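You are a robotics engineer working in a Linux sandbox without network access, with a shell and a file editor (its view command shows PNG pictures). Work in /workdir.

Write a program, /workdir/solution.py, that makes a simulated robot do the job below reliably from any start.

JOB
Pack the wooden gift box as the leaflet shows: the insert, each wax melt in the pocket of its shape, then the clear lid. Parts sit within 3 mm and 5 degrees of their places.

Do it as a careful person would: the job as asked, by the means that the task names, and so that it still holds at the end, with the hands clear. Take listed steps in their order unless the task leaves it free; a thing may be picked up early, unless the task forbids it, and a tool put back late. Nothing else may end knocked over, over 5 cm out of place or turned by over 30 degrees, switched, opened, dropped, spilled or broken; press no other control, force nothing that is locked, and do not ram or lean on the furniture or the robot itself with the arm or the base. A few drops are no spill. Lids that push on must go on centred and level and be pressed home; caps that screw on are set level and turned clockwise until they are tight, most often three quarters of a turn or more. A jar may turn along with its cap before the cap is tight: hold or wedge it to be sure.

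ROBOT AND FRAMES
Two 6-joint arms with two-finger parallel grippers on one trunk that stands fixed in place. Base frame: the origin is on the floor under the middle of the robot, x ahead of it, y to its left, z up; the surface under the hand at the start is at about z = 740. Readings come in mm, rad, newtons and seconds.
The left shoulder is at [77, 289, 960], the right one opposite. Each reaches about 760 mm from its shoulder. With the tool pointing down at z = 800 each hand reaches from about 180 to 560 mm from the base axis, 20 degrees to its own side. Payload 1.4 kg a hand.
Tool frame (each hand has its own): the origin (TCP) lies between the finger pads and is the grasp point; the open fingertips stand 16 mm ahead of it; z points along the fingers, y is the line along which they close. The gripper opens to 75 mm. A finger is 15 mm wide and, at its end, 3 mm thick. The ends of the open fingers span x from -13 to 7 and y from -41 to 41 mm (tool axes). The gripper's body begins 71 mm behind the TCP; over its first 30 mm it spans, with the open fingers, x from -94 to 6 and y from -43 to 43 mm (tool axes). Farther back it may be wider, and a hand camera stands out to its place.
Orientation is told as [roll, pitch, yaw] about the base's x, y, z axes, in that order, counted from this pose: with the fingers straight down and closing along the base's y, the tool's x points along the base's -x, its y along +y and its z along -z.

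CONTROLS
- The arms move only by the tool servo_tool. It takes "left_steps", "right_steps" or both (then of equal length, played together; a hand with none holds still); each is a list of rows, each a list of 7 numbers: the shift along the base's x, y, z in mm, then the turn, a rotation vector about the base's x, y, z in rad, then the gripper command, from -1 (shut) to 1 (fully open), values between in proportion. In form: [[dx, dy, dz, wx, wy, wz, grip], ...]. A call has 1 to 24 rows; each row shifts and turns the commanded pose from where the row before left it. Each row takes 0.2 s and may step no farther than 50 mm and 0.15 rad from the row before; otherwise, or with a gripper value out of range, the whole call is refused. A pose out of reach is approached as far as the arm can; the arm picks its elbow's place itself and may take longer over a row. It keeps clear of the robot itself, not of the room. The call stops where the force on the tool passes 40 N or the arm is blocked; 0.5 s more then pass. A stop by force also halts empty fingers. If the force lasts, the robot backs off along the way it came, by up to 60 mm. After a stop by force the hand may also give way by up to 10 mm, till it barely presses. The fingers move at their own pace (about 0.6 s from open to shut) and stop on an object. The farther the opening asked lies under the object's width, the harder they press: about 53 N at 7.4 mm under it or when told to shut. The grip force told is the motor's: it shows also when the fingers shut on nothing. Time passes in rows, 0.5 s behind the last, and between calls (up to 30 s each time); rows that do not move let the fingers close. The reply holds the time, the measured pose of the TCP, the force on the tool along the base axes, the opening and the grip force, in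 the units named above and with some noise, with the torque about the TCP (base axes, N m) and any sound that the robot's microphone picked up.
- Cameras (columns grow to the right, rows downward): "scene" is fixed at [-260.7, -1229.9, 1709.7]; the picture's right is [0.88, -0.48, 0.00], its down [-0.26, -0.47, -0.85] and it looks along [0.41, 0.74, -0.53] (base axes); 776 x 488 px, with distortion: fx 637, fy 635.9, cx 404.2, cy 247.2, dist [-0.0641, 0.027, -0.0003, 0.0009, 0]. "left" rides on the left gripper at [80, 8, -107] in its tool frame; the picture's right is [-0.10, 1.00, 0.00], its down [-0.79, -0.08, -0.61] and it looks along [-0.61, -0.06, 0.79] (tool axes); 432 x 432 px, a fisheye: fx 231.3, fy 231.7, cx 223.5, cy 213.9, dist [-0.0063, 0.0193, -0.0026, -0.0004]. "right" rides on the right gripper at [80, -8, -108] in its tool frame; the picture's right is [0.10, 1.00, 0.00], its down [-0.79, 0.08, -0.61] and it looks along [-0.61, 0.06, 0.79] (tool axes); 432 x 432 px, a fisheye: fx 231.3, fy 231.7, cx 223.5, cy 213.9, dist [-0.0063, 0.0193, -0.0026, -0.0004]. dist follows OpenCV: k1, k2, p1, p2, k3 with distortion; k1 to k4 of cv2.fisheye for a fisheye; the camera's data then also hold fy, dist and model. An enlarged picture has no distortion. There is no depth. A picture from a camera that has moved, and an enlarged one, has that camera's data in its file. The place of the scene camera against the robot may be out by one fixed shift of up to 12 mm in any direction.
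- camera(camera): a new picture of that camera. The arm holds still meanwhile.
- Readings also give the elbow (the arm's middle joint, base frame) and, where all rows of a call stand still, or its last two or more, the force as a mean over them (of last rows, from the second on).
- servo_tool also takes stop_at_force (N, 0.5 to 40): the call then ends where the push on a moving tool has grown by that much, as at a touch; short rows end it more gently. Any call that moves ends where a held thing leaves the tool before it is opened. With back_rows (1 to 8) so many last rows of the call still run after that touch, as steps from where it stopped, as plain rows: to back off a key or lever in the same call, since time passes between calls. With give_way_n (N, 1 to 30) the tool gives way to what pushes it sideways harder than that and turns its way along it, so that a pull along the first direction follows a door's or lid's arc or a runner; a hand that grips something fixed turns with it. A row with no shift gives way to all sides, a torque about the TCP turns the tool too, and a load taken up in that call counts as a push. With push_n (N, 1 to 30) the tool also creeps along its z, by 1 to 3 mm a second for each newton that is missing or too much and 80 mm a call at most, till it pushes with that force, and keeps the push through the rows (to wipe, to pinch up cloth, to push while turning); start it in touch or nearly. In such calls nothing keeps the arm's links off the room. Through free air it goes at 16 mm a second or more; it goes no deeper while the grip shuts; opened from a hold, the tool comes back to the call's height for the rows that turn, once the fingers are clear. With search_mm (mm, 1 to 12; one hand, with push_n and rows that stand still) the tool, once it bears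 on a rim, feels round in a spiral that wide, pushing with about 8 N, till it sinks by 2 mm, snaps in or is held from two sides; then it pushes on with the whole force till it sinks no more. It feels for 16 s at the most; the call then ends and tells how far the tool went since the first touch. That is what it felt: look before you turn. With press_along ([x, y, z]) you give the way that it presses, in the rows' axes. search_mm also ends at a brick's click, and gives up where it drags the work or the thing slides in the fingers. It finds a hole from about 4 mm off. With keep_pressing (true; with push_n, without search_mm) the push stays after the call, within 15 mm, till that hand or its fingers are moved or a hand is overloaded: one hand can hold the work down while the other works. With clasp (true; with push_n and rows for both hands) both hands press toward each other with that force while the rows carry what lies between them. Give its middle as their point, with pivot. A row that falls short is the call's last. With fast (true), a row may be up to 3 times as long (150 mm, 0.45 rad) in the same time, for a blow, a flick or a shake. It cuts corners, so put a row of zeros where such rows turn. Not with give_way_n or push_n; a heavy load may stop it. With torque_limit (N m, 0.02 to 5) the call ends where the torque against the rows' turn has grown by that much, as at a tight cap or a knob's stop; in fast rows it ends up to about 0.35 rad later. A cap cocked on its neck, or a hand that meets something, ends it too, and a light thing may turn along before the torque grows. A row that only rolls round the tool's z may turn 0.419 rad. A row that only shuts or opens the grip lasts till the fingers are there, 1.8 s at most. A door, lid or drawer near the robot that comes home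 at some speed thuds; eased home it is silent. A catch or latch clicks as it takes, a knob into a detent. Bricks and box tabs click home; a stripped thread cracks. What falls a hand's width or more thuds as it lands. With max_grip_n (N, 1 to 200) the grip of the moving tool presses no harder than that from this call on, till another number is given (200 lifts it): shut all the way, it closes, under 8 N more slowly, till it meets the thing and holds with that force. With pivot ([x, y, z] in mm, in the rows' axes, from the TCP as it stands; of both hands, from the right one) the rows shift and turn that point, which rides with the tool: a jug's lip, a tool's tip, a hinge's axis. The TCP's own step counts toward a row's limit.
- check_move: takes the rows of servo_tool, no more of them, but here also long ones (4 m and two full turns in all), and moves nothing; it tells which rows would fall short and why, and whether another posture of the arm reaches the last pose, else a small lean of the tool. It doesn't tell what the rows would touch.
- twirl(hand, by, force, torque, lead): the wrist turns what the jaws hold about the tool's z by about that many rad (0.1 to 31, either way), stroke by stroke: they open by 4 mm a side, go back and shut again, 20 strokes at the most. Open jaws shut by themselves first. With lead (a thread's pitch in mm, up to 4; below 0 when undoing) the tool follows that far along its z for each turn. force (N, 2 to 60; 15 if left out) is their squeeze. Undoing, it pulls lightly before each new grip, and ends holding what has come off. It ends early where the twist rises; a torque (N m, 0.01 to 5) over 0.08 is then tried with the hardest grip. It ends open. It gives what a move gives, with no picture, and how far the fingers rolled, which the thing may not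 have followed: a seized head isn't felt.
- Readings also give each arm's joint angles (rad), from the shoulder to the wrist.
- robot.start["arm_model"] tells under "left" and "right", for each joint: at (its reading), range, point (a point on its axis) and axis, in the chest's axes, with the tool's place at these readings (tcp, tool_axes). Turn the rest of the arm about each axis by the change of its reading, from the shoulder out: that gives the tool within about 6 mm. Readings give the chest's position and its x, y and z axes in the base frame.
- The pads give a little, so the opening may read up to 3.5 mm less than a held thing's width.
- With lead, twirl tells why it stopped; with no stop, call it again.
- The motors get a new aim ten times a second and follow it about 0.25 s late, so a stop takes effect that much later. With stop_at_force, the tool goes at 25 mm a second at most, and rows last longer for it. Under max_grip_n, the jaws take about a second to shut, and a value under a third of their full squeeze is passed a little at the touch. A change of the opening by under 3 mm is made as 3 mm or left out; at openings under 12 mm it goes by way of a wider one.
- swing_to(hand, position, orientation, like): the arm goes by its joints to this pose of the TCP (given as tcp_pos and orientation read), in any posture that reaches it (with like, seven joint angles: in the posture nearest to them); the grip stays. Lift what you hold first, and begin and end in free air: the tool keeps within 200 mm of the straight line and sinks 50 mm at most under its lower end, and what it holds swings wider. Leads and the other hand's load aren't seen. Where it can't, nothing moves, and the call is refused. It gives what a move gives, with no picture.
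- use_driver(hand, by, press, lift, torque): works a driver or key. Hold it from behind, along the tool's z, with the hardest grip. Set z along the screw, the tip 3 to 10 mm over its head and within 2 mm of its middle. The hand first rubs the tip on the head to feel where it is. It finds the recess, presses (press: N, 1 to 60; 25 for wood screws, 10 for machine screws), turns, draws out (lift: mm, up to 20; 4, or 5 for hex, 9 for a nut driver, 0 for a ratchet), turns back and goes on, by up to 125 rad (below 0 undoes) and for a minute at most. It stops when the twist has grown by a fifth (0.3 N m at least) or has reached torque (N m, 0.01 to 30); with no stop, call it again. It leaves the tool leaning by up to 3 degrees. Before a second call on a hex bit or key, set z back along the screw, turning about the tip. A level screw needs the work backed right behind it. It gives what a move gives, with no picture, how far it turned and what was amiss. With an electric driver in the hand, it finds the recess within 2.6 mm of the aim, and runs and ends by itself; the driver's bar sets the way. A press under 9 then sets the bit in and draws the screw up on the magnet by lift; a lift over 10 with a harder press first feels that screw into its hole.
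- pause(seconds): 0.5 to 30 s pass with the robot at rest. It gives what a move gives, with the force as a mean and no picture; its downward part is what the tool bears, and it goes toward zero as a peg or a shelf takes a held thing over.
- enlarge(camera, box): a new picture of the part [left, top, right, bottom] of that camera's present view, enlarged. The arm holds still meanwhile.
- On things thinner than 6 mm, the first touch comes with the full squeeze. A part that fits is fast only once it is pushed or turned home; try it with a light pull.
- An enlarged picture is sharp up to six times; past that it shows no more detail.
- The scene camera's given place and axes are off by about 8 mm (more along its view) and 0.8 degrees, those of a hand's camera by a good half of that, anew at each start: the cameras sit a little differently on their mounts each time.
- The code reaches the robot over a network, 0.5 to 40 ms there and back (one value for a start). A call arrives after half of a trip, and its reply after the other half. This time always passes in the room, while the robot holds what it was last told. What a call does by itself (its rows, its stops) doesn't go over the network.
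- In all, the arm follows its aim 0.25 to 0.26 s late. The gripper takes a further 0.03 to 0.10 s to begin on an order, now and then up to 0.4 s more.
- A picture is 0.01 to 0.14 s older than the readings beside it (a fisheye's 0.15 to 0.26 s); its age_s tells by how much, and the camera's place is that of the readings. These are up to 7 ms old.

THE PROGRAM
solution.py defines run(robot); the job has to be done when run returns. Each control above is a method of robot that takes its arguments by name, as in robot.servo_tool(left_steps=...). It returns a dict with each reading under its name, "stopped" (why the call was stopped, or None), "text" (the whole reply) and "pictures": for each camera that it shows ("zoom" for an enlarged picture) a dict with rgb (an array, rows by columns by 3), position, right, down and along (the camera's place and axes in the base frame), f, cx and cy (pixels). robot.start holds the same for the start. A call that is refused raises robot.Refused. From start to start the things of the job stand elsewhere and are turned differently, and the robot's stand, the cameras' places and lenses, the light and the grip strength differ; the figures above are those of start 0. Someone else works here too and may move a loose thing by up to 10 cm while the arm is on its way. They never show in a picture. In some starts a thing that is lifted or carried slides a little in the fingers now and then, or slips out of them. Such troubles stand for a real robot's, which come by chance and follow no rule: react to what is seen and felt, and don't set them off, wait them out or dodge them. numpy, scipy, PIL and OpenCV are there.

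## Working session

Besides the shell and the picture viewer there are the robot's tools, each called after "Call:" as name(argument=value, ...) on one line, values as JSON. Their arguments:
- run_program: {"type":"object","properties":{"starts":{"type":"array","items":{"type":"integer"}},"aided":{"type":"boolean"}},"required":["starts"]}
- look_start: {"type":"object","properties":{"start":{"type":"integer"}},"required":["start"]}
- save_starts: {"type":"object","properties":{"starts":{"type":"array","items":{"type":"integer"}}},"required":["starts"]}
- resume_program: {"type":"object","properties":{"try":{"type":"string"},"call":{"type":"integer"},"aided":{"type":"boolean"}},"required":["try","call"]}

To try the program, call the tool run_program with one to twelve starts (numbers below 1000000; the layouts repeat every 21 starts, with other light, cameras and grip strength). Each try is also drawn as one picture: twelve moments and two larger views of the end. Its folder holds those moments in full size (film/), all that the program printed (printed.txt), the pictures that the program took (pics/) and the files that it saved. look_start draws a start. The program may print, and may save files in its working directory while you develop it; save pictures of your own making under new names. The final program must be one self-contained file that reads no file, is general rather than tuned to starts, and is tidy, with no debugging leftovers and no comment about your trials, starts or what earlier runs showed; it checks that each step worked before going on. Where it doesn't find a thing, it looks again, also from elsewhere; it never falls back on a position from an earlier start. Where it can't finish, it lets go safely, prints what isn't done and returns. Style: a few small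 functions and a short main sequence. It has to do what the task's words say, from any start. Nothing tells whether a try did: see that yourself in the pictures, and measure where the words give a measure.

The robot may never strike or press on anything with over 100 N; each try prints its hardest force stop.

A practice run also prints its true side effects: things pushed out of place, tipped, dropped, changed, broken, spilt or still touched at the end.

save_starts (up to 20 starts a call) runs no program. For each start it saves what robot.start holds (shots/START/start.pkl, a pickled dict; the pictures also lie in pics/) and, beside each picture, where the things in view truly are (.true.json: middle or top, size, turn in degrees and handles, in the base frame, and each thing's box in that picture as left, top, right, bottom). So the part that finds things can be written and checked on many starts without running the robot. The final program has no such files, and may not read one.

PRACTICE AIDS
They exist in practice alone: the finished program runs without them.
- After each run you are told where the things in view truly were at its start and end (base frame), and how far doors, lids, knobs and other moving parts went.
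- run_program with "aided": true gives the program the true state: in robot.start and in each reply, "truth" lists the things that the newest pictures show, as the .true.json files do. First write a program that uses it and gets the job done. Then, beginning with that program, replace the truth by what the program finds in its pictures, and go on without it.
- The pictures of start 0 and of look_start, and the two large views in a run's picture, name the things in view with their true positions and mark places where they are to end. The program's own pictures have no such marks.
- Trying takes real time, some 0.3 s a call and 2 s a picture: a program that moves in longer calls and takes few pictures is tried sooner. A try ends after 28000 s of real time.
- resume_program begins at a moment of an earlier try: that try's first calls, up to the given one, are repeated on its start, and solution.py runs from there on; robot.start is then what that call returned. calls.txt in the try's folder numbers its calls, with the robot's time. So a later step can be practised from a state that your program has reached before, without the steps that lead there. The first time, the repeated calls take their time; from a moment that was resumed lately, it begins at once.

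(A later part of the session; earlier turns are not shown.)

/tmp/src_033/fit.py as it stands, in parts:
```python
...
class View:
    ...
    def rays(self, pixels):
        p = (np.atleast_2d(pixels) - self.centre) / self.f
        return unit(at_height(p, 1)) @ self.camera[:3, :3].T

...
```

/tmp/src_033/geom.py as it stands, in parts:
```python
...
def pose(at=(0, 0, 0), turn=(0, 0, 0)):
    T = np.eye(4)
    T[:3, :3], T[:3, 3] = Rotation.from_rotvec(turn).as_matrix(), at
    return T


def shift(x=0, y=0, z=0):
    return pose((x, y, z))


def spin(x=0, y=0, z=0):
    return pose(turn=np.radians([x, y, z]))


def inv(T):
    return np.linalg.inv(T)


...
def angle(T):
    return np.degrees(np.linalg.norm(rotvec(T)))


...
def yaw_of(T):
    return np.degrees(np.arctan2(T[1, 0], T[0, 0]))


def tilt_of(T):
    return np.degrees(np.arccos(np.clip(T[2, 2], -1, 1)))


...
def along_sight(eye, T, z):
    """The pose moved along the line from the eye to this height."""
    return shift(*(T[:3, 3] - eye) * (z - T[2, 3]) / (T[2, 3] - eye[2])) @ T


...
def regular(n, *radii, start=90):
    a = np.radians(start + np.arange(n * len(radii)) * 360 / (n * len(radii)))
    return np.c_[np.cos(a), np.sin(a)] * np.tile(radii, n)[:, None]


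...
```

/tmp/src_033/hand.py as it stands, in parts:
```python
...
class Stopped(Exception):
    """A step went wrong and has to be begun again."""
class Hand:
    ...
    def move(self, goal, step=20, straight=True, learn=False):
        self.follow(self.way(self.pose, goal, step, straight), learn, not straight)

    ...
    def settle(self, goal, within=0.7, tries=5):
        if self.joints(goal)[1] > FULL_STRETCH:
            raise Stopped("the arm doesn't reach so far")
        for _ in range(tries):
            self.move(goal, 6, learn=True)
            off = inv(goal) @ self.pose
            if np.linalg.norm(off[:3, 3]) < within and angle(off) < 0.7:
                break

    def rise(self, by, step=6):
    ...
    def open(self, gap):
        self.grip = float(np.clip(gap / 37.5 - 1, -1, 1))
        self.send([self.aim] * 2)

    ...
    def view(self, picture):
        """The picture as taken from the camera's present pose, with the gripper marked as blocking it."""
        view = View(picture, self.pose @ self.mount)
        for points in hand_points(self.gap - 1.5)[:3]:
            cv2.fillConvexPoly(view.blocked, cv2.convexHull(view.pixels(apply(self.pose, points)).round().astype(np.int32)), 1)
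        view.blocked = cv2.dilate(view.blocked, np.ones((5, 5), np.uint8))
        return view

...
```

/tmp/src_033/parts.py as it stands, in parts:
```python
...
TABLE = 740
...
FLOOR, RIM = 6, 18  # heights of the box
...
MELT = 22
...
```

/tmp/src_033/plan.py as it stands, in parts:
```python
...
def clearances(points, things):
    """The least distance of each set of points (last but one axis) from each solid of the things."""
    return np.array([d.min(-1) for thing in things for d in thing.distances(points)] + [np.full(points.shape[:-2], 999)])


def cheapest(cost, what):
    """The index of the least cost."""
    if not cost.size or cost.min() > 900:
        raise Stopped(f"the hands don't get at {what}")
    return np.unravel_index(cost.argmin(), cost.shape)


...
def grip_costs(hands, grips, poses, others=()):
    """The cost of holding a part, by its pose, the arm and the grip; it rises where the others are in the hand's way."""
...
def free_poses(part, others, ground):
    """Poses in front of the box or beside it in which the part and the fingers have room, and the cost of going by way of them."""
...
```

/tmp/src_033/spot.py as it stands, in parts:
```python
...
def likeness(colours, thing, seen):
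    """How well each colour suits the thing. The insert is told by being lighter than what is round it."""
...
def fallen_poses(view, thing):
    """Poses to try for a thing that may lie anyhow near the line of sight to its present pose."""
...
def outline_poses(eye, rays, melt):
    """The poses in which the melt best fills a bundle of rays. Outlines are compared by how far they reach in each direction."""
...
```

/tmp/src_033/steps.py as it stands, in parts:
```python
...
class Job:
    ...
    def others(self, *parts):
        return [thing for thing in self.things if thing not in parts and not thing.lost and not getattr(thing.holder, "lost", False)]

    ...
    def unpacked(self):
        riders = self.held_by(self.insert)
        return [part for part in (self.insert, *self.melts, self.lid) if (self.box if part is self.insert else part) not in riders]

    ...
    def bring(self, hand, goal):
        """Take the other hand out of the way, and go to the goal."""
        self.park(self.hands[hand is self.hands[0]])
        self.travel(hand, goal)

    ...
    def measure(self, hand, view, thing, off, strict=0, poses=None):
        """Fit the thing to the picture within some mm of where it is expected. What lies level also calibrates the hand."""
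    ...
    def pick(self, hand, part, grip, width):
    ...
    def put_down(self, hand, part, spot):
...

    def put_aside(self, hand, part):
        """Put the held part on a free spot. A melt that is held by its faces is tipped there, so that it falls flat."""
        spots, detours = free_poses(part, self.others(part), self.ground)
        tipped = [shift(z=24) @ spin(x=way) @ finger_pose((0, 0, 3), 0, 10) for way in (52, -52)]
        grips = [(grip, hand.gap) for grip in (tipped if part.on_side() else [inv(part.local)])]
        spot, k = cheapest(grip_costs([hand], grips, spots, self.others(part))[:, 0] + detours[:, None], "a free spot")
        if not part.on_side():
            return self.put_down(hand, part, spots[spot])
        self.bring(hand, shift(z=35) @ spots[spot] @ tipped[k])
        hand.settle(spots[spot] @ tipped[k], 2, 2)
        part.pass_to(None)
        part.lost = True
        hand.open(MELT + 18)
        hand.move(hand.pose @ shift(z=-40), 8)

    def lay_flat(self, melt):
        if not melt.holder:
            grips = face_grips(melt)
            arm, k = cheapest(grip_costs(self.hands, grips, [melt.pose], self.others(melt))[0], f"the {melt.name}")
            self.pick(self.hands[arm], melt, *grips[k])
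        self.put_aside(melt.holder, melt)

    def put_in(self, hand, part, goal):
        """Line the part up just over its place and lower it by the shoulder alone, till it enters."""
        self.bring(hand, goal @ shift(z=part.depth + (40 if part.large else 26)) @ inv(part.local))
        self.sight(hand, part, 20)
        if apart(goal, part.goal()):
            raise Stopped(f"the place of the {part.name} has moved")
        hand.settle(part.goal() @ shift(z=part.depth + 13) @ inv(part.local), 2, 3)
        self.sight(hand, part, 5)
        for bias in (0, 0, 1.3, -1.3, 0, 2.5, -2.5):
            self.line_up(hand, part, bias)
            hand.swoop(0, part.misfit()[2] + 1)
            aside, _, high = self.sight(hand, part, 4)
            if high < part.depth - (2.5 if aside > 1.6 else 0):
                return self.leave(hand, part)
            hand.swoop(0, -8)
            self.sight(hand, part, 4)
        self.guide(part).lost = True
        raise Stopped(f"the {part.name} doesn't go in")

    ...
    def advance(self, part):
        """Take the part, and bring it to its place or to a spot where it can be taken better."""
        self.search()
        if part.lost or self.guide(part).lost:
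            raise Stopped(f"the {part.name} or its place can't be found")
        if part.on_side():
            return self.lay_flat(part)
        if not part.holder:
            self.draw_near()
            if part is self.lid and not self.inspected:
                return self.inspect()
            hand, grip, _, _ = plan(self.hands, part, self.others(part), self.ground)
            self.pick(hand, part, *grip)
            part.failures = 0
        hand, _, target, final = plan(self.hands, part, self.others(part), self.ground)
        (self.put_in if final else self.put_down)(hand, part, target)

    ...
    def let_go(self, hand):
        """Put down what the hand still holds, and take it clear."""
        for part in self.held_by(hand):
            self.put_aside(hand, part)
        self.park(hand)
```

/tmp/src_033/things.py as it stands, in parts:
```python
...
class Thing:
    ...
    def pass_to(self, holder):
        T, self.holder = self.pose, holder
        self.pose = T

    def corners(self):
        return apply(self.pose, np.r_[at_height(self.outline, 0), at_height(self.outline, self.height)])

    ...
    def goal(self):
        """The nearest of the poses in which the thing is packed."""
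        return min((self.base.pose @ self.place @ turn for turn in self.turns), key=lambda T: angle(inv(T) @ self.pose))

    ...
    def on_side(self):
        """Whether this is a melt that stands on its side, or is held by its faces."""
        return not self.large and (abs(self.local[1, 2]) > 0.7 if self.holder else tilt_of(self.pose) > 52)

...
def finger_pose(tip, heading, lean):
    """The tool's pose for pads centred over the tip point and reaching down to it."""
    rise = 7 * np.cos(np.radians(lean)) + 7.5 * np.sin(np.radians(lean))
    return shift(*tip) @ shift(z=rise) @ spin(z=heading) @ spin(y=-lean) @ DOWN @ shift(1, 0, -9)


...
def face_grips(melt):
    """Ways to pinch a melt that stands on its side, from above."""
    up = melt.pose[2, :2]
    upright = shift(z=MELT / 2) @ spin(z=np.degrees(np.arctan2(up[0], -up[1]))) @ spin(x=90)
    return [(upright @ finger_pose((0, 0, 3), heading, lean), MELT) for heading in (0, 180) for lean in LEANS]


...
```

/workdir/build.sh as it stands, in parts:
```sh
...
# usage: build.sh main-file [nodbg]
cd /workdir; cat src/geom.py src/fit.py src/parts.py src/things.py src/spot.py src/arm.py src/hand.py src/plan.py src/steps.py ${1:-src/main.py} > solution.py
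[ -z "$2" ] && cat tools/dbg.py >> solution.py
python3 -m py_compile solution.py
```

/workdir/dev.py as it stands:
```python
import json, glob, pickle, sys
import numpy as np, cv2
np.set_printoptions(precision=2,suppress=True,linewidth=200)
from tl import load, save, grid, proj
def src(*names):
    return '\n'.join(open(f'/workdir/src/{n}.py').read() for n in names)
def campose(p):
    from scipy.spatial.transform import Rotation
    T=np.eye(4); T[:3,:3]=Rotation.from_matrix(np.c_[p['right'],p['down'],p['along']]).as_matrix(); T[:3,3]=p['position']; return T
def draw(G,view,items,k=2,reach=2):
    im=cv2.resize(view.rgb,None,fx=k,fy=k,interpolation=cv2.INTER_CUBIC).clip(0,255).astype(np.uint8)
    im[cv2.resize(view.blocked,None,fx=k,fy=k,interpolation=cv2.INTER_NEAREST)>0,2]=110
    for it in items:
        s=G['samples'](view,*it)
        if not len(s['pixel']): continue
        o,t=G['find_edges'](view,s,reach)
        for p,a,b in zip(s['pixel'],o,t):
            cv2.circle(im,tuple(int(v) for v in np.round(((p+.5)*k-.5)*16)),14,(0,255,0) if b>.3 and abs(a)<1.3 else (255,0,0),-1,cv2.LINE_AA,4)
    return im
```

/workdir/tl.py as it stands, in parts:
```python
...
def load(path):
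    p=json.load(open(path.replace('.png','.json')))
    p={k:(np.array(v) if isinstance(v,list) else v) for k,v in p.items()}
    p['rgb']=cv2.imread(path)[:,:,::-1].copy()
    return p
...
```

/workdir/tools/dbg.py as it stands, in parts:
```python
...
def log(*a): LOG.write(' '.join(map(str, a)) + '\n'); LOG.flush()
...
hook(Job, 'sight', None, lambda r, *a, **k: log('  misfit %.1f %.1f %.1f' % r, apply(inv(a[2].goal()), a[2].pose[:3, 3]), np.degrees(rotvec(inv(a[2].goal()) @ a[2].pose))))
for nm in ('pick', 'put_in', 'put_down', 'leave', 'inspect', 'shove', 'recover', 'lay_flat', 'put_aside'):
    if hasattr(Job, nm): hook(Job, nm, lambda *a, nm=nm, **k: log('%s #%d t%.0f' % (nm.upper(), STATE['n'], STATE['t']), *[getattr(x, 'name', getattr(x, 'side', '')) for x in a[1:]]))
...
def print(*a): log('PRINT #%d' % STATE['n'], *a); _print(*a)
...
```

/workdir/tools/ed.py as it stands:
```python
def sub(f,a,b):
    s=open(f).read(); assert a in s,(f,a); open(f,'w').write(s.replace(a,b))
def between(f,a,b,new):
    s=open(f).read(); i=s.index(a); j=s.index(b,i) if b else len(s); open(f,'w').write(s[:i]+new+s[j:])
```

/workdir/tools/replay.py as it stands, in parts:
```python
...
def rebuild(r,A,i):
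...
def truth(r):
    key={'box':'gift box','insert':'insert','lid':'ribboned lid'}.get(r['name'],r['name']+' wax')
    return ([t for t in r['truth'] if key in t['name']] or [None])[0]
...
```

View /workdir/v/f.png

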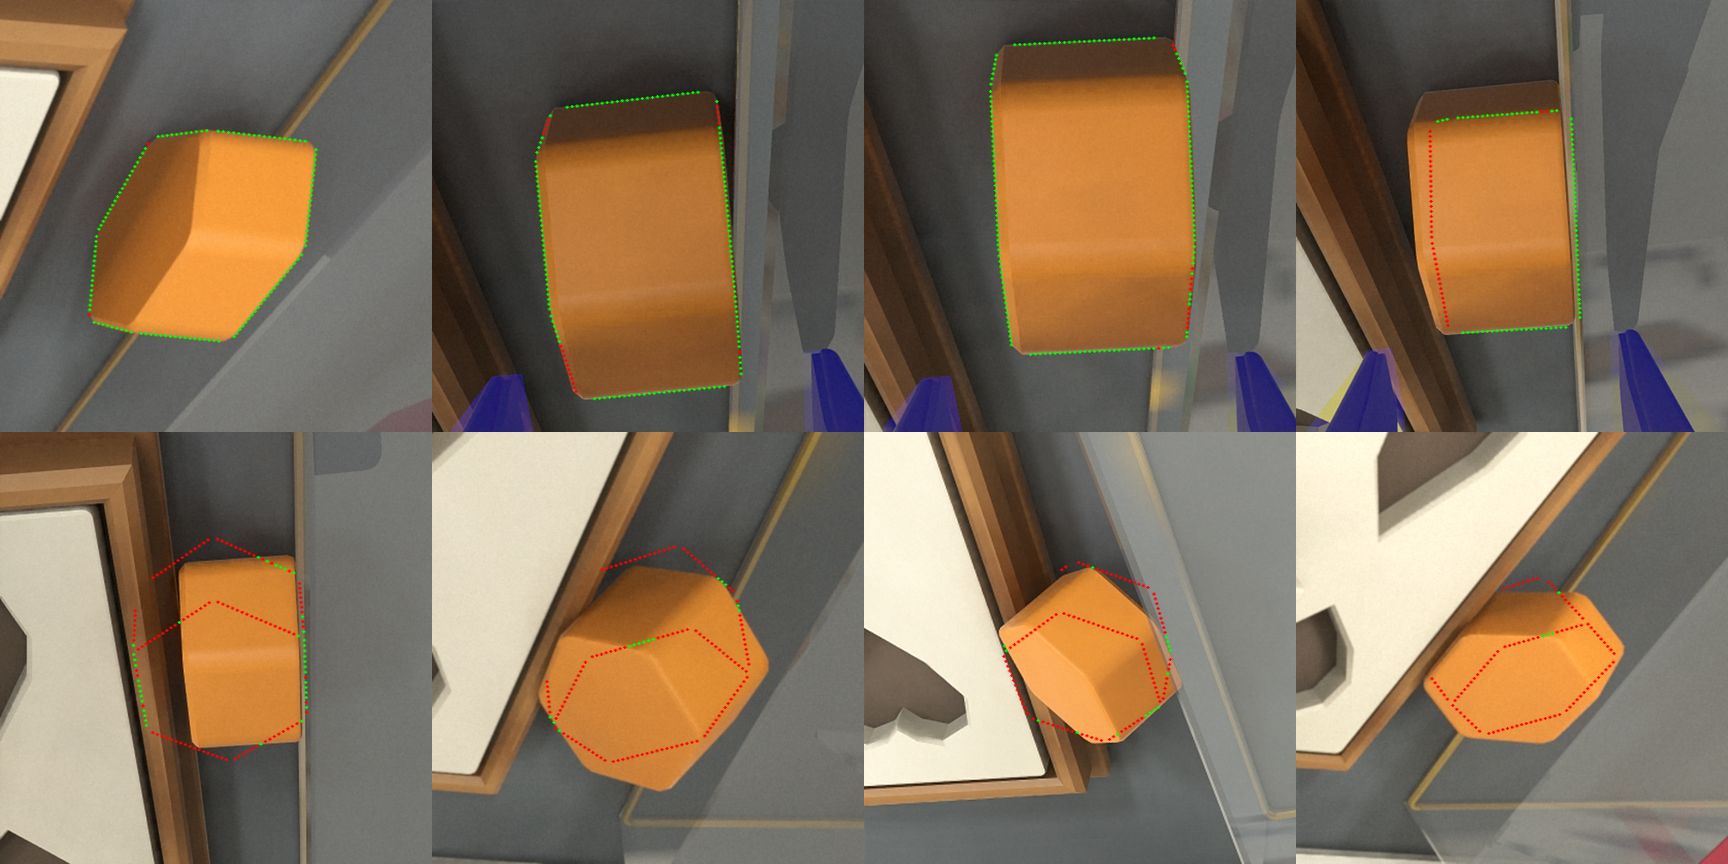

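```bash
cd /workdir && cat > /tmp/seg.py <<'E'
import sys; sys.path.insert(0,'/workdir/tools'); sys.argv=sys.argv[:1]
from replay import *
ims=[]
for run,n in [('033_start43',311),('033_start43',316),('033_start52',232),('033_start52',242),('033_start52',246),('033_start52',255)]:
    A=pickle.load(open(f'/workdir/runs/{run}/rec.pkl','rb')); i=[k for k,r in enumerate(A) if r['n']==n and 'found' in r][0]
    job,h,v,t=rebuild(A[i],A,i)
    rgb=cv2.blur(v.rgb,(3,3)); hsv=cv2.cvtColor(rgb/255,cv2.COLOR_RGB2HSV)
    m=likeness(rgb,t,v.blocked==0)
    ims.append(np.vstack([rgb, np.dstack([m*255]*3), cv2.applyColorMap(np.uint8(((hsv[...,1]-.4)/.5).clip(0,1)*255),cv2.COLORMAP_JET)[...,::-1]]))
cv2.imwrite('/workdir/v/f.png',cv2.resize(np.hstack(ims).astype(np.uint8),None,fx=.6,fy=.6)[...,::-1])
E
python3 /tmp/seg.py
```

```text
(no output)
```

View /workdir/v/f.png

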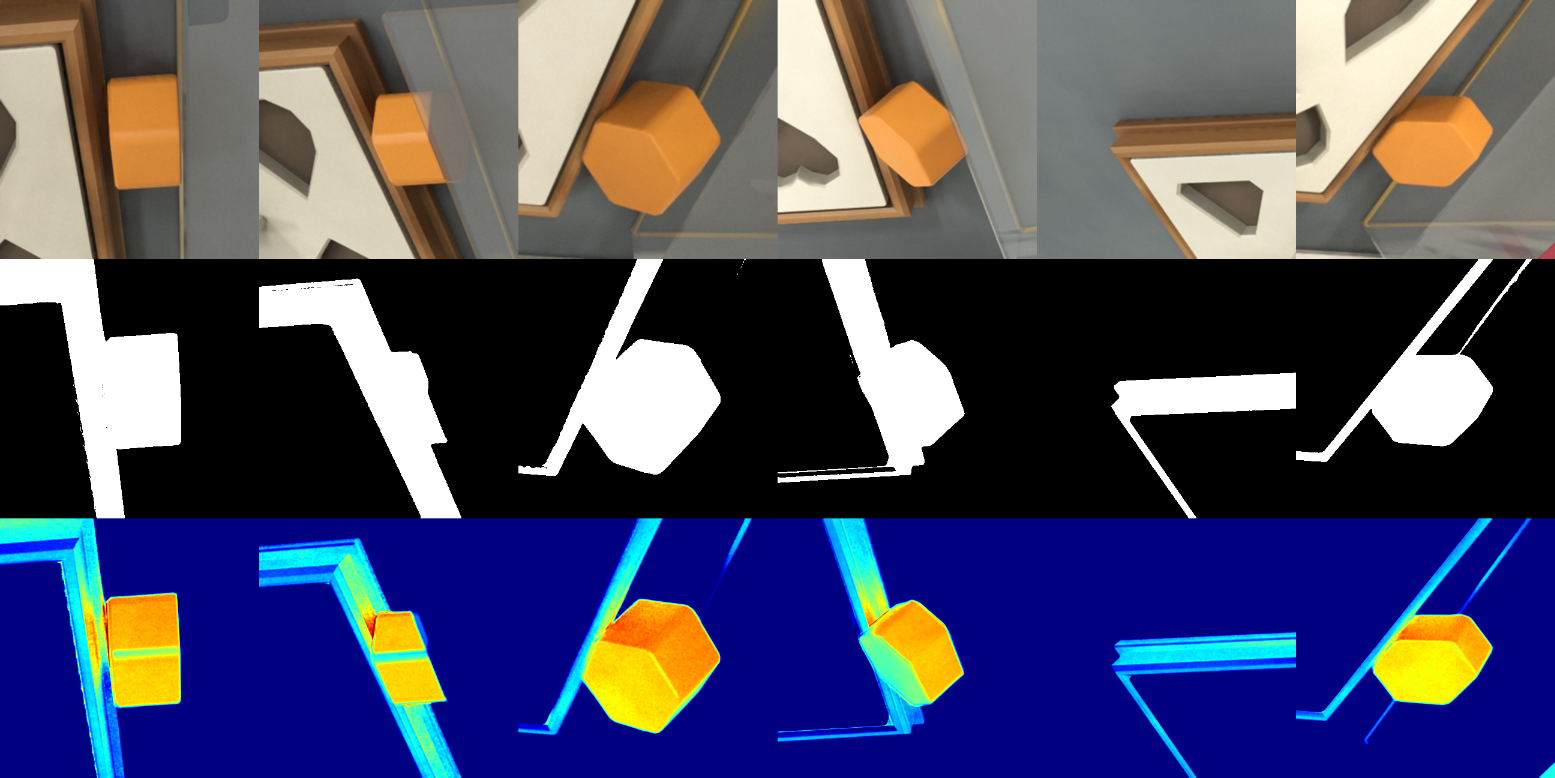

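```bash
cd /workdir && PYTHONPATH=tools python3 - <<'E'
from ed import *
between('src/spot.py','    patches = cv2.morphologyEx','def outline_poses','''    on_box = along_sight(eye, thing.pose @ shift(z=0.6 * MELT), TABLE + RIM + MELT / 2)
    poses = [on_box @ spin(*tilt) @ spin(z=yaw) @ shift(z=-MELT / 2)
             for tilt in [(0, 0), *regular(6, 20)] for yaw in range(0, 360 // len(thing.turns), 15)]
    rgb = cv2.blur(view.rgb, (3, 3))
    strength = np.ptp(rgb, axis=2) * likeness(rgb, thing, view.blocked == 0)
    for share in (0, 0.5, 0.65):  # the wood is a paler orange
        patches = cv2.morphologyEx((strength > share * strength.max()).astype(np.uint8), cv2.MORPH_OPEN, np.ones((7, 7)))
        borders = cv2.findContours(patches, cv2.RETR_EXTERNAL, cv2.CHAIN_APPROX_SIMPLE)[0]
        if borders:
            poses = outline_poses(eye, view.rays(max(borders, key=cv2.contourArea)[:, 0]), thing) + poses
    return poses


''')
E
sed -n '/^def fallen_poses/,/^def outline/p' src/spot.py | tail -8
cat > /tmp/seg.py <<'E'
import sys; sys.path.insert(0,'/workdir/tools'); sys.argv=sys.argv[:1]
from replay import *
import replay
for run,n in [('033_start43',238),('033_start43',311),('033_start43',316),('033_start52',232),('033_start52',242),('033_start52',255),('033_start52',260)]:
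    A=pickle.load(open(f'/workdir/runs/{run}/rec.pkl','rb')); i=[k for k,r in enumerate(A) if r['n']==n and 'found' in r][0]
    job,h,v,t=rebuild(A[i],A,i); t.loose=True; c=time.time()
    ok=job.measure(h,v,t,9,0.08,fallen_poses(v,t)); f,T,_=L['r']
    g=face_grips(t) if t.on_side() else t.grips
    print(run,n,ok,'%.2f'%f,t.corners().mean(0),'tilt %.0f'%tilt_of(T),truth(A[i])['centre'],truth(A[i])['tilt'],'%.1fs'%(time.time()-c),'cost %.1f without lid %.1f'%tuple(grip_costs(job.hands,g,[t.pose],o).min() for o in (job.others(t),job.others(t,job.lid))),'clear %.1f'%clearances(t.corners(),[job.lid]).min(), job.lid.pose[:2,3], [x['centre'][:2] for x in A[i]['truth'] if 'lid' in x['name']])
E
python3 /tmp/seg.py
```

```text
        patches = cv2.morphologyEx((strength > share * strength.max()).astype(np.uint8), cv2.MORPH_OPEN, np.ones((7, 7)))
        borders = cv2.findContours(patches, cv2.RETR_EXTERNAL, cv2.CHAIN_APPROX_SIMPLE)[0]
        if borders:
            poses = outline_poses(eye, view.rays(max(borders, key=cv2.contourArea)[:, 0]), thing) + poses
    return poses


def outline_poses(eye, rays, melt):
033_start43 238 True 0.99 [479.5  56.3 753.9] tilt 91 [481.0, 59.0, 757.0] 90 2.0s cost 111.9 without lid 0.0 clear -0.2 [496.  140.8] [[498.0, 144.0]]
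033_start43 311 True 1.00 [489.1  40.5 756.9] tilt 90 [487.0, 43.0, 757.0] 90 2.6s cost 1.1 without lid 1.0 clear 14.5 [496.  140.8] [[539.0, 127.0]]
033_start43 316 False 0.45 [488.  28. 751.] tilt 69 [487.0, 43.0, 757.0] 90 1.4s cost 73.1 without lid 71.0 clear 22.2 [496.  140.8] [[539.0, 127.0]]
033_start52 232 True 0.93 [536.8  96.6 763.8] tilt 42 [540.0, 92.0, 765.0] 42 2.8s cost 11.3 without lid 6.0 clear -9.0 [502.7 178.7] [[504.0, 181.0]]
033_start52 242 True 0.88 [545.6  86.3 757.4] tilt 41 [540.0, 92.0, 765.0] 42 2.2s cost 271.0 without lid 271.0 clear 2.3 [502.7 178.7] [[504.0, 181.0]]
033_start52 255 False 0.56 [536. 104. 751.] tilt 52 [540.0, 92.0, 765.0] 42 2.2s cost 313.9 without lid 1.4 clear -13.6 [502.7 178.7] [[504.0, 181.0]]
033_start52 260 False 0.57 [536. 100. 751.] tilt 55 [540.0, 92.0, 765.0] 42 1.7s cost 177.2 without lid 3.6 clear -9.6 [502.7 178.7] [[504.0, 181.0]]
```

```bash
cd /workdir && python3 - <<'E'
import re,glob,numpy as np
rows=[]
for f in sorted(glob.glob('runs/03[0-3]_*/log.txt')):
    step=''
    for l in open(f):
        if l[0].isupper() and not l.startswith('PRINT'): step=l.split()[0]+' '+' '.join(l.split()[3:])
        m=re.match(r'  settle x(\d+) \[(.*?)\]',l)
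        if m: rows.append((np.linalg.norm(np.array(m[2].split(),float)),f[5:16],step,l.strip()[:70]))
print(len(rows),np.percentile([r[0] for r in rows],[50,90,99]))
for r in sorted(rows)[-18:]: print('%.1f'%r[0],*r[1:])
E
for s in 45 51; do grep -n -A14 "^LAY_FLAT" runs/033_start$s/log.txt | grep -v "swoop\|travel" | cut -c1-150 | head -30; done
```

```text
605 [ 1.14455231  2.92949923 12.89230005]
5.2 030_start31 PUT_IN right insert settle x3 [-3.6 -2.3 -2.9] 1.1deg F [ 0.1 -1.  -3.7]
5.2 030_start23 PUT_DOWN right insert settle x2 [4.  1.2 3.1] 1.0deg F [-3.5 -2.4  3.5]
5.2 033_start51 PUT_IN left hexagon settle x3 [ 3.6 -2.2  3.1] 0.7deg F [ 3.7 -3.1 -1.9]
5.5 030_start23 PICK left square settle x5 [ 1.1 -1.8  5.1] 0.7deg F [-1.5  2.9  1.1]
5.6 030_start21 PUT_IN right star settle x3 [1.9 0.3 5.3] 0.3deg F [-1.  -1.5 -0.4]
5.7 030_start31 PICK right triangle settle x5 [-2.1 -2.8 -4.5] 0.7deg F [ 4.5  8.8 -1.9]
6.7 033_start52 PUT_IN right insert settle x3 [-3.6 -2.1 -5.3] 1.0deg F [ 0.  -0.8 -3.7]
6.8 030_start26 PUT_IN left lid settle x3 [-2.2  1.3 -6.3] 0.8deg F [-1.   1.3 -4.9]
6.9 033_start43 PICK right hexagon settle x5 [-1.8 -3.3 -5.8] 1.0deg F [-0.3  0.2 -2.4]
7.8 030_start33 PUT_IN right square settle x3 [-4.5 -4.3 -4.7] 1.2deg F [-9.3 -5.3  0.1]
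9.1 030_start33 PUT_IN right drop settle x3 [-5.4 -3.1 -6.7] 1.4deg F [-8.5 -4.3  0.9]
13.0 033_start43 PICK left hexagon settle x5 [ 4.8 -0.9 12.1] 1.4deg F [-6.3  1.4 12.7]
18.2 033_start43 PICK left hexagon settle x5 [ 6.6 -1.7 16.9] 1.9deg F [-8.7  4.2 14.4]
18.9 033_start43 PICK left hexagon settle x5 [ 9.9 -4.6 15.4] 2.1deg F [-3.   2.2 14.7]
21.1 033_start43 PICK left hexagon settle x5 [10.4 -5.5 17.5] 2.9deg F [-3.1  0.7 13.5]
24.9 033_start43 PICK left hexagon settle x5 [16.7 -6.7 17.2] 4.2deg F [ 1.6 -1.5 11.3]
27.2 033_start43 PICK left hexagon settle x5 [19.  -5.3 18.8] 4.4deg F [ 1.4 -0.6 13.9]
29.2 033_start43 PICK left hexagon settle x5 [ 16.4 -10.1  22. ] 4.3deg F [-1.3 -2.  14.2]
97:LAY_FLAT #122 t187 star
98-PICK #122 t187 right star  
100-  #126 star ok 0.86(4) f893 [486.3 -58.2 774.5] yaw 83.2 tilt 89.4 true [496.0, -61.0] z758.0 yaw -95.0 tilt 90
101-  settle x3 [-0.1  0.3 -0.7] 0.3deg F [-9.8 -3.4  0.6]
102-  #130 star ok 0.82(7) f1280 [484.4 -58.7 774.2] yaw 85.6 tilt 90.0 true [496.0, -61.0] z758.0 yaw -95.0 tilt 90
103-  settle x5 [-0.7  1.4  1. ] 0.1deg F [ 3.3  1.8 -2.5]
104-  #136 star ok 0.86(2) f1223 [485.6 -57.2 774.6] yaw 86.6 tilt 90.1 true [496.0, -61.0] z758.0 yaw -95.0 tilt 90
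105-  settle x5 [1.5 1.2 0.3] 0.4deg F [ 8.7  4.6 -0.8]
106-  #142 star ok 0.81(7) f1239 [484.9 -56.6 774.7] yaw 84.3 tilt 89.8 true [496.0, -61.0] z758.0 yaw -95.0 tilt 90
107-  settle x2 [ 0.4  0.5 -0.3] 0.2deg F [ 7.9  3.9 -2. ]
108-  #145 star ok 0.82(7) f1241 [485.4 -57.3 774.6] yaw 85.1 tilt 89.7 true [496.0, -61.0] z758.0 yaw -95.0 tilt 90
109-  shut gap 21.6 21.3
110-  #148 star ok 0.98(2) f1241 [483.  -58.2 795.8] yaw 84.7 tilt 89.8 true [493.0, -62.0] z779.0 yaw -95.0 tilt 90
111-PUT_ASIDE #148 t226 right star
--
175:LAY_FLAT #228 t366 hexagon
176-PICK #228 t366 right hexagon  
178-  #232 hexagon ok 1.00(4) f904 [471.  -12.  759.4] yaw 86.8 tilt 89.4 true [481.0, -23.0] z742.0 yaw -93.0 tilt 90
179-  settle x1 [ 1.4 -0.9  0.7] 0.3deg F [-7.6 -6.5  1. ]
180-  #234 hexagon ok 0.99(2) f1280 [468.  -19.  766.3] yaw 87.2 tilt 90.0 true [481.0, -23.0] z742.0 yaw -93.0 tilt 90
181-  settle x5 [ 0.1 -0.6 -0.2] 0.2deg F [ 5.3  3.7 -1. ]
182-  #240 hexagon ok 1.00(2) f1227 [469.3 -18.4 766.3] yaw 87.1 tilt 90.0 true [481.0, -23.0] z742.0 yaw -93.0 tilt 90
183-  settle x4 [-0.2 -0.5  0.7] 0.3deg F [ 0.2  0.2 -2.6]
184-  #245 hexagon ok 1.00(2) f1227 [470.2 -19.1 765.5] yaw 87.1 tilt 89.7 true [481.0, -23.0] z742.0 yaw -93.0 tilt 90
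185-  shut gap 21.4 20.7
186-  #248 hexagon ok 0.97(2) f1237 [471.1 -18.3 789.8] yaw 87.3 tilt 89.4 true [481.0, -22.0] z765.0 yaw -94.0 tilt 90
187-PUT_ASIDE #248 t397 right hexagon
189-  settle x1 [ 0.1 -0.  -1.1] 0.5deg F [-1.9  0.2  2.5]
199:LAY_FLAT #248 t376 hexagon
200-PICK #248 t376 right hexagon  
203-  #255 hexagon ok 0.98(4) f909 [377.3  95.9 757.1] yaw -87.9 tilt 89.4 true [365.0, 98.0] z732.0 yaw -89.0 tilt 90
204-  settle x2 [0.5 0.7 0.1] 0.2deg F [-6.5 -8.5 -0.1]
205-  #258 hexagon ok 0.93(2) f1287 [377.4  98.1 756.2] yaw -88.2 tilt 89.2 true [365.0, 98.0] z732.0 yaw -89.0 tilt 90
206-  settle x4 [-0.2 -0.9 -0.2] 0.2deg F [ 2.7  3.9 -0.4]
207-  #263 hexagon ok 0.93(2) f1216 [378.2 100.4 756.5] yaw -87.5 tilt 89.4 true [365.0, 98.0] z732.0 yaw -89.0 tilt 90
208-  settle x4 [-0.   0.7 -0.4] 0.3deg F [ 3.8  5.2 -1.6]
209-  #268 hexagon ok 0.94(2) f1214 [377.4  98.6 756.7] yaw -87.8 tilt 89.4 true [365.0, 98.0] z732.0 yaw -89.0 tilt 90
210-  settle x2 [ 0.4 -0.4 -0.1] 0.2deg F [ 3.9  3.9 -0.8]
211-  #271 hexagon ok 0.95(2) f1216 [378.  100.6 756.4] yaw -87.8 tilt 89.3 true [365.0, 98.0] z732.0 yaw -89.0 tilt 90
212-  settle x5 [1.4 0.5 2.9] 0.4deg F [-5.7 -8.2  1.5]
213-  shut gap 21.4 21.7
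```

```bash
cd /workdir && PYTHONPATH=tools python3 - <<'E'
from ed import *
sub('src/hand.py','''        for _ in range(tries):
            self.move(goal, 6, learn=True)
            off = inv(goal) @ self.pose
            if np.linalg.norm(off[:3, 3]) < within and angle(off) < 0.7:
                break
''','''        for attempt in range(tries):
            self.move(goal, 6, learn=True)
            off = inv(goal) @ self.pose
            if np.linalg.norm(off[:3, 3]) < within and angle(off) < 0.7:
                break
            if attempt and self.pose[2, 3] > goal[2, 3] + 10:
                raise Stopped("the hand is held up")
''')
between('src/steps.py','    def put_aside(self, hand, part):','    def put_in(self','''    def put_aside(self, part):
        """Take the part, unless it is held, to a free spot. A melt that is held by its faces is tipped there, so that it falls flat."""
        if not part.holder:
            grips = face_grips(part) if part.on_side() else part.grips
            arm, k = cheapest(grip_costs(self.hands, grips, [part.pose], self.others(part))[0], f"the {part.name}")
            self.pick(self.hands[arm], part, *grips[k])
        hand, (spots, detours) = part.holder, free_poses(part, self.others(part), self.ground)
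        tipped = [shift(z=24) @ spin(x=way) @ finger_pose((0, 0, 3), 0, 10) for way in (52, -52)]
        grips = [(grip, hand.gap) for grip in (tipped if part.on_side() else [inv(part.local)])]
        spot, k = cheapest(grip_costs([hand], grips, spots, self.others(part))[:, 0] + detours[:, None], "a free spot")
        if not part.on_side():
            return self.put_down(hand, part, spots[spot])
        self.bring(hand, shift(z=35) @ spots[spot] @ tipped[k])
        hand.settle(spots[spot] @ tipped[k], 2, 2)
        part.pass_to(None)
        part.lost = True
        hand.open(MELT + 18)
        hand.move(hand.pose @ shift(z=-40), 8)

    def crowds(self, other, part):
        """Whether the other thing lies so close to a fallen part that the fingers don't get round that."""
        if other.lost or part.holder or not part.loose or part.corners()[:, 2].min() > TABLE + 12:
            return False
        awkward = tilt_of(part.pose) > 15 or grip_costs(self.hands, part.grips, [part.pose], self.others(part)).min() > 20
        return awkward and clearances(part.corners(), [other]).min() < 12

''')
sub('src/steps.py','''        if part.on_side():
            return self.lay_flat(part)
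''','''        for other in self.unpacked()[1:]:
            if other.holder or self.crowds(other, part):
                self.put_aside(other)
                part.lost = True
                return
        if part.on_side():
            return self.put_aside(part)
''')
sub('src/steps.py','self.put_aside(hand, part)','self.put_aside(part)')
E
sed -n '/^def free_poses/,/^def plan/p' src/plan.py | head -3
cat > /tmp/seg.py <<'E'
import sys; sys.path.insert(0,'/workdir/tools'); sys.argv=sys.argv[:1]
from replay import *
for run,n in [('033_start43',238),('033_start52',232),('033_start52',242)]:
    A=pickle.load(open(f'/workdir/runs/{run}/rec.pkl','rb')); i=[k for k,r in enumerate(A) if r['n']==n and 'found' in r][0]
    job,h,v,t=rebuild(A[i],A,i); t.loose=True; c=time.time()
    ok=job.measure(h,v,t,9,0.08,fallen_poses(v,t))
    x,y=job.box.pose[:2,3]; job.ground=(x,y,{'43':300,'52':330}[run[-2:]]-40)
    print(run,[o.name for o in job.things if o not in (t,job.box,job.insert) and job.crowds(o,t)], job.lid.pose[:2,3], yaw_of(job.lid.pose))
    part=job.lid; grips=part.grips
    arm,k=cheapest(grip_costs(job.hands,grips,[part.pose],job.others(part))[0],''); hand=job.hands[arm]
    spots,det=free_poses(part,job.others(part),job.ground)
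    c=grip_costs([hand],[grips[k]],spots,job.others(part))[:,0]+det[:,None]; s,_=cheapest(c,'')
    part.pose=spots[s]; print(hand.side,k,len(spots),c.min(),spots[s][:2,3],yaw_of(spots[s]),clearances(t.corners(),[part]).min())
E
python3 /tmp/seg.py
```

```text
def free_poses(part, others, ground):
    """Poses in front of the box or beside it in which the part and the fingers have room, and the cost of going by way of them."""
    box_x, box_y, width = ground
033_start43 ['lid'] [496.  140.8] 173.97161576933158Traceback (most recent call last):
  File "/tmp/seg.py", line 12, in <module>
    c=grip_costs([hand],[grips[k]],spots,job.others(part))[:,0]+det[:,None]; s,_=cheapest(c,'')
                                                                                 ~~~~~~~~^^^^^^
  File "<string>", line 919, in cheapest
replay.Stopped: the hands don't get at 
```

```bash
cd /workdir && cat > /tmp/seg.py <<'E'
import sys; sys.path.insert(0,'/workdir/tools'); sys.argv=sys.argv[:1]
from replay import *
for run,n in [('033_start43',238),('033_start52',232),('033_start52',242)]:
    A=pickle.load(open(f'/workdir/runs/{run}/rec.pkl','rb')); i=[k for k,r in enumerate(A) if r['n']==n and 'found' in r][0]
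    job,h,v,t=rebuild(A[i],A,i); t.loose=True; c=time.time()
    ok=job.measure(h,v,t,9,0.08,fallen_poses(v,t))
    x,y=job.box.pose[:2,3]; job.ground=(x,y,{'43':300,'52':290}[run[-2:]]-8)
    print(run,[o.name for o in job.things if o not in (t,job.box,job.insert) and job.crowds(o,t)], job.lid.pose[:2,3], yaw_of(job.lid.pose),x,y)
    part=job.lid; grips=part.grips
    start=grip_costs(job.hands,grips,[part.pose],job.others(part))[0]
    spots,det=free_poses(part,job.others(part),job.ground); print(len(spots)); c0=time.time()
    if not len(spots): continue
    c=start+grip_costs(job.hands,grips,spots,job.others(part))+det[:,None,None]; s,arm,k=cheapest(c,'')
    part.pose=spots[s]; print(arm,k,c.min(),spots[s][:2,3],yaw_of(spots[s]),clearances(t.corners(),[part]).min(),time.time()-c0)
E
python3 /tmp/seg.py
```

```text
033_start43 ['lid'] [496.  140.8] 173.97161576933158 515.6588183613213 -78.1247315387341
84
0 19 3.538378828069389 [495.7 161.9] 180.0 21.332796244316242 0.1138300895690918
033_start52 ['lid'] [502.7 178.7] 4.145863085671468 514.6294059030572 -22.029460773489458
40
0 1 3.178917046860507 [394.6 178. ] 0.0 15.107790542487251 0.0485227108001709
033_start52 ['lid'] [502.7 178.7] 4.145863085671468 514.6294059030572 -22.029460773489458
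54
0 3 3.186472771474666 [394.6 178. ] 0.0 24.276709299211987 0.0627596378326416
```

```bash
cd /workdir && PYTHONPATH=tools python3 - <<'E'
from ed import *
between('src/steps.py','        if not part.holder:\n            grips = face_grips','        tipped = [','''        spots, detours = free_poses(part, self.others(part), self.ground)
        if not part.holder:
            grips = face_grips(part) if part.on_side() else part.grips
            cost = grip_costs(self.hands, grips, [part.pose, *spots[detours.argsort()[:60]]], self.others(part))
            arm, k = cheapest(cost[0] + (0 if part.on_side() else cost[1:].min(0, initial=1000)), f"the {part.name}")
            self.pick(self.hands[arm], part, *grips[k])
        hand = part.holder
''')
E
sed -n '/def put_aside/,/def put_in/p' src/steps.py; grep -n "def grip_costs" -A4 src/plan.py | head -6
```

```text
    def put_aside(self, part):
        """Take the part, unless it is held, to a free spot. A melt that is held by its faces is tipped there, so that it falls flat."""
        spots, detours = free_poses(part, self.others(part), self.ground)
        if not part.holder:
            grips = face_grips(part) if part.on_side() else part.grips
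            cost = grip_costs(self.hands, grips, [part.pose, *spots[detours.argsort()[:60]]], self.others(part))
            arm, k = cheapest(cost[0] + (0 if part.on_side() else cost[1:].min(0, initial=1000)), f"the {part.name}")
            self.pick(self.hands[arm], part, *grips[k])
        hand = part.holder
        tipped = [shift(z=24) @ spin(x=way) @ finger_pose((0, 0, 3), 0, 10) for way in (52, -52)]
        grips = [(grip, hand.gap) for grip in (tipped if part.on_side() else [inv(part.local)])]
        spot, k = cheapest(grip_costs([hand], grips, spots, self.others(part))[:, 0] + detours[:, None], "a free spot")
        if not part.on_side():
            return self.put_down(hand, part, spots[spot])
        self.bring(hand, shift(z=35) @ spots[spot] @ tipped[k])
        hand.settle(spots[spot] @ tipped[k], 2, 2)
        part.pass_to(None)
        part.lost = True
        hand.open(MELT + 18)
        hand.move(hand.pose @ shift(z=-40), 8)

    def crowds(self, other, part):
        """Whether the other thing lies so close to a fallen part that the fingers don't get round that."""
        if other.lost or part.holder or not part.loose or part.corners()[:, 2].min() > TABLE + 12:
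            return False
        awkward = tilt_of(part.pose) > 15 or grip_costs(self.hands, part.grips, [part.pose], self.others(part)).min() > 20
        return awkward and clearances(part.corners(), [other]).min() < 12

    def put_in(self, hand, part, goal):
26:def grip_costs(hands, grips, poses, others=()):
27-    """The cost of holding a part, by its pose, the arm and the grip; it rises where the others are in the hand's way."""
28-    tools = np.array(poses)[:, None] @ np.array([grip for grip, _ in grips])
29-    cost = np.stack([hand.strain(tools) for hand in hands], 1)
30-    if others:
```

```bash
cd /workdir && PYTHONPATH=tools python3 - <<'E'
from ed import *
between('src/steps.py','    def crowds(self','    def put_in(self','''    def crowds(self, other, part):
        """Whether the other thing lies so close to a melt that has fallen on the table that the fingers don't get round this."""
        if other.lost or part.large or part.holder or not part.loose or part.corners()[:, 2].min() > TABLE + 12:
            return False
        awkward = tilt_of(part.pose) > 15 or grip_costs(self.hands, part.grips, [part.pose], self.others(part)).min() > 20
        return awkward and clearances(part.corners(), [other]).min() < 12

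''')
sub('src/steps.py','if other.holder or self.crowds(other, part):','if other.holder or part.failures < 4 and self.crowds(other, part):')
sub('tools/dbg.py',"'lay_flat', ","")
E
./build.sh && timeout 500 python3 tools/mock.py 1 1 10 2>&1 | tail -4 | cut -c1-200; ./build.sh; cat tools/drop.py >> solution.py; python3 -m py_compile solution.py
```

```text
1 165 SSSS insR12 staR18 hexR21 heaL30 triR3 squR9 droL18 lidL39
10 166 SSSS insR21 staR21 hexL30 heaL27 triR24 squR15 droR24 lidL33
```

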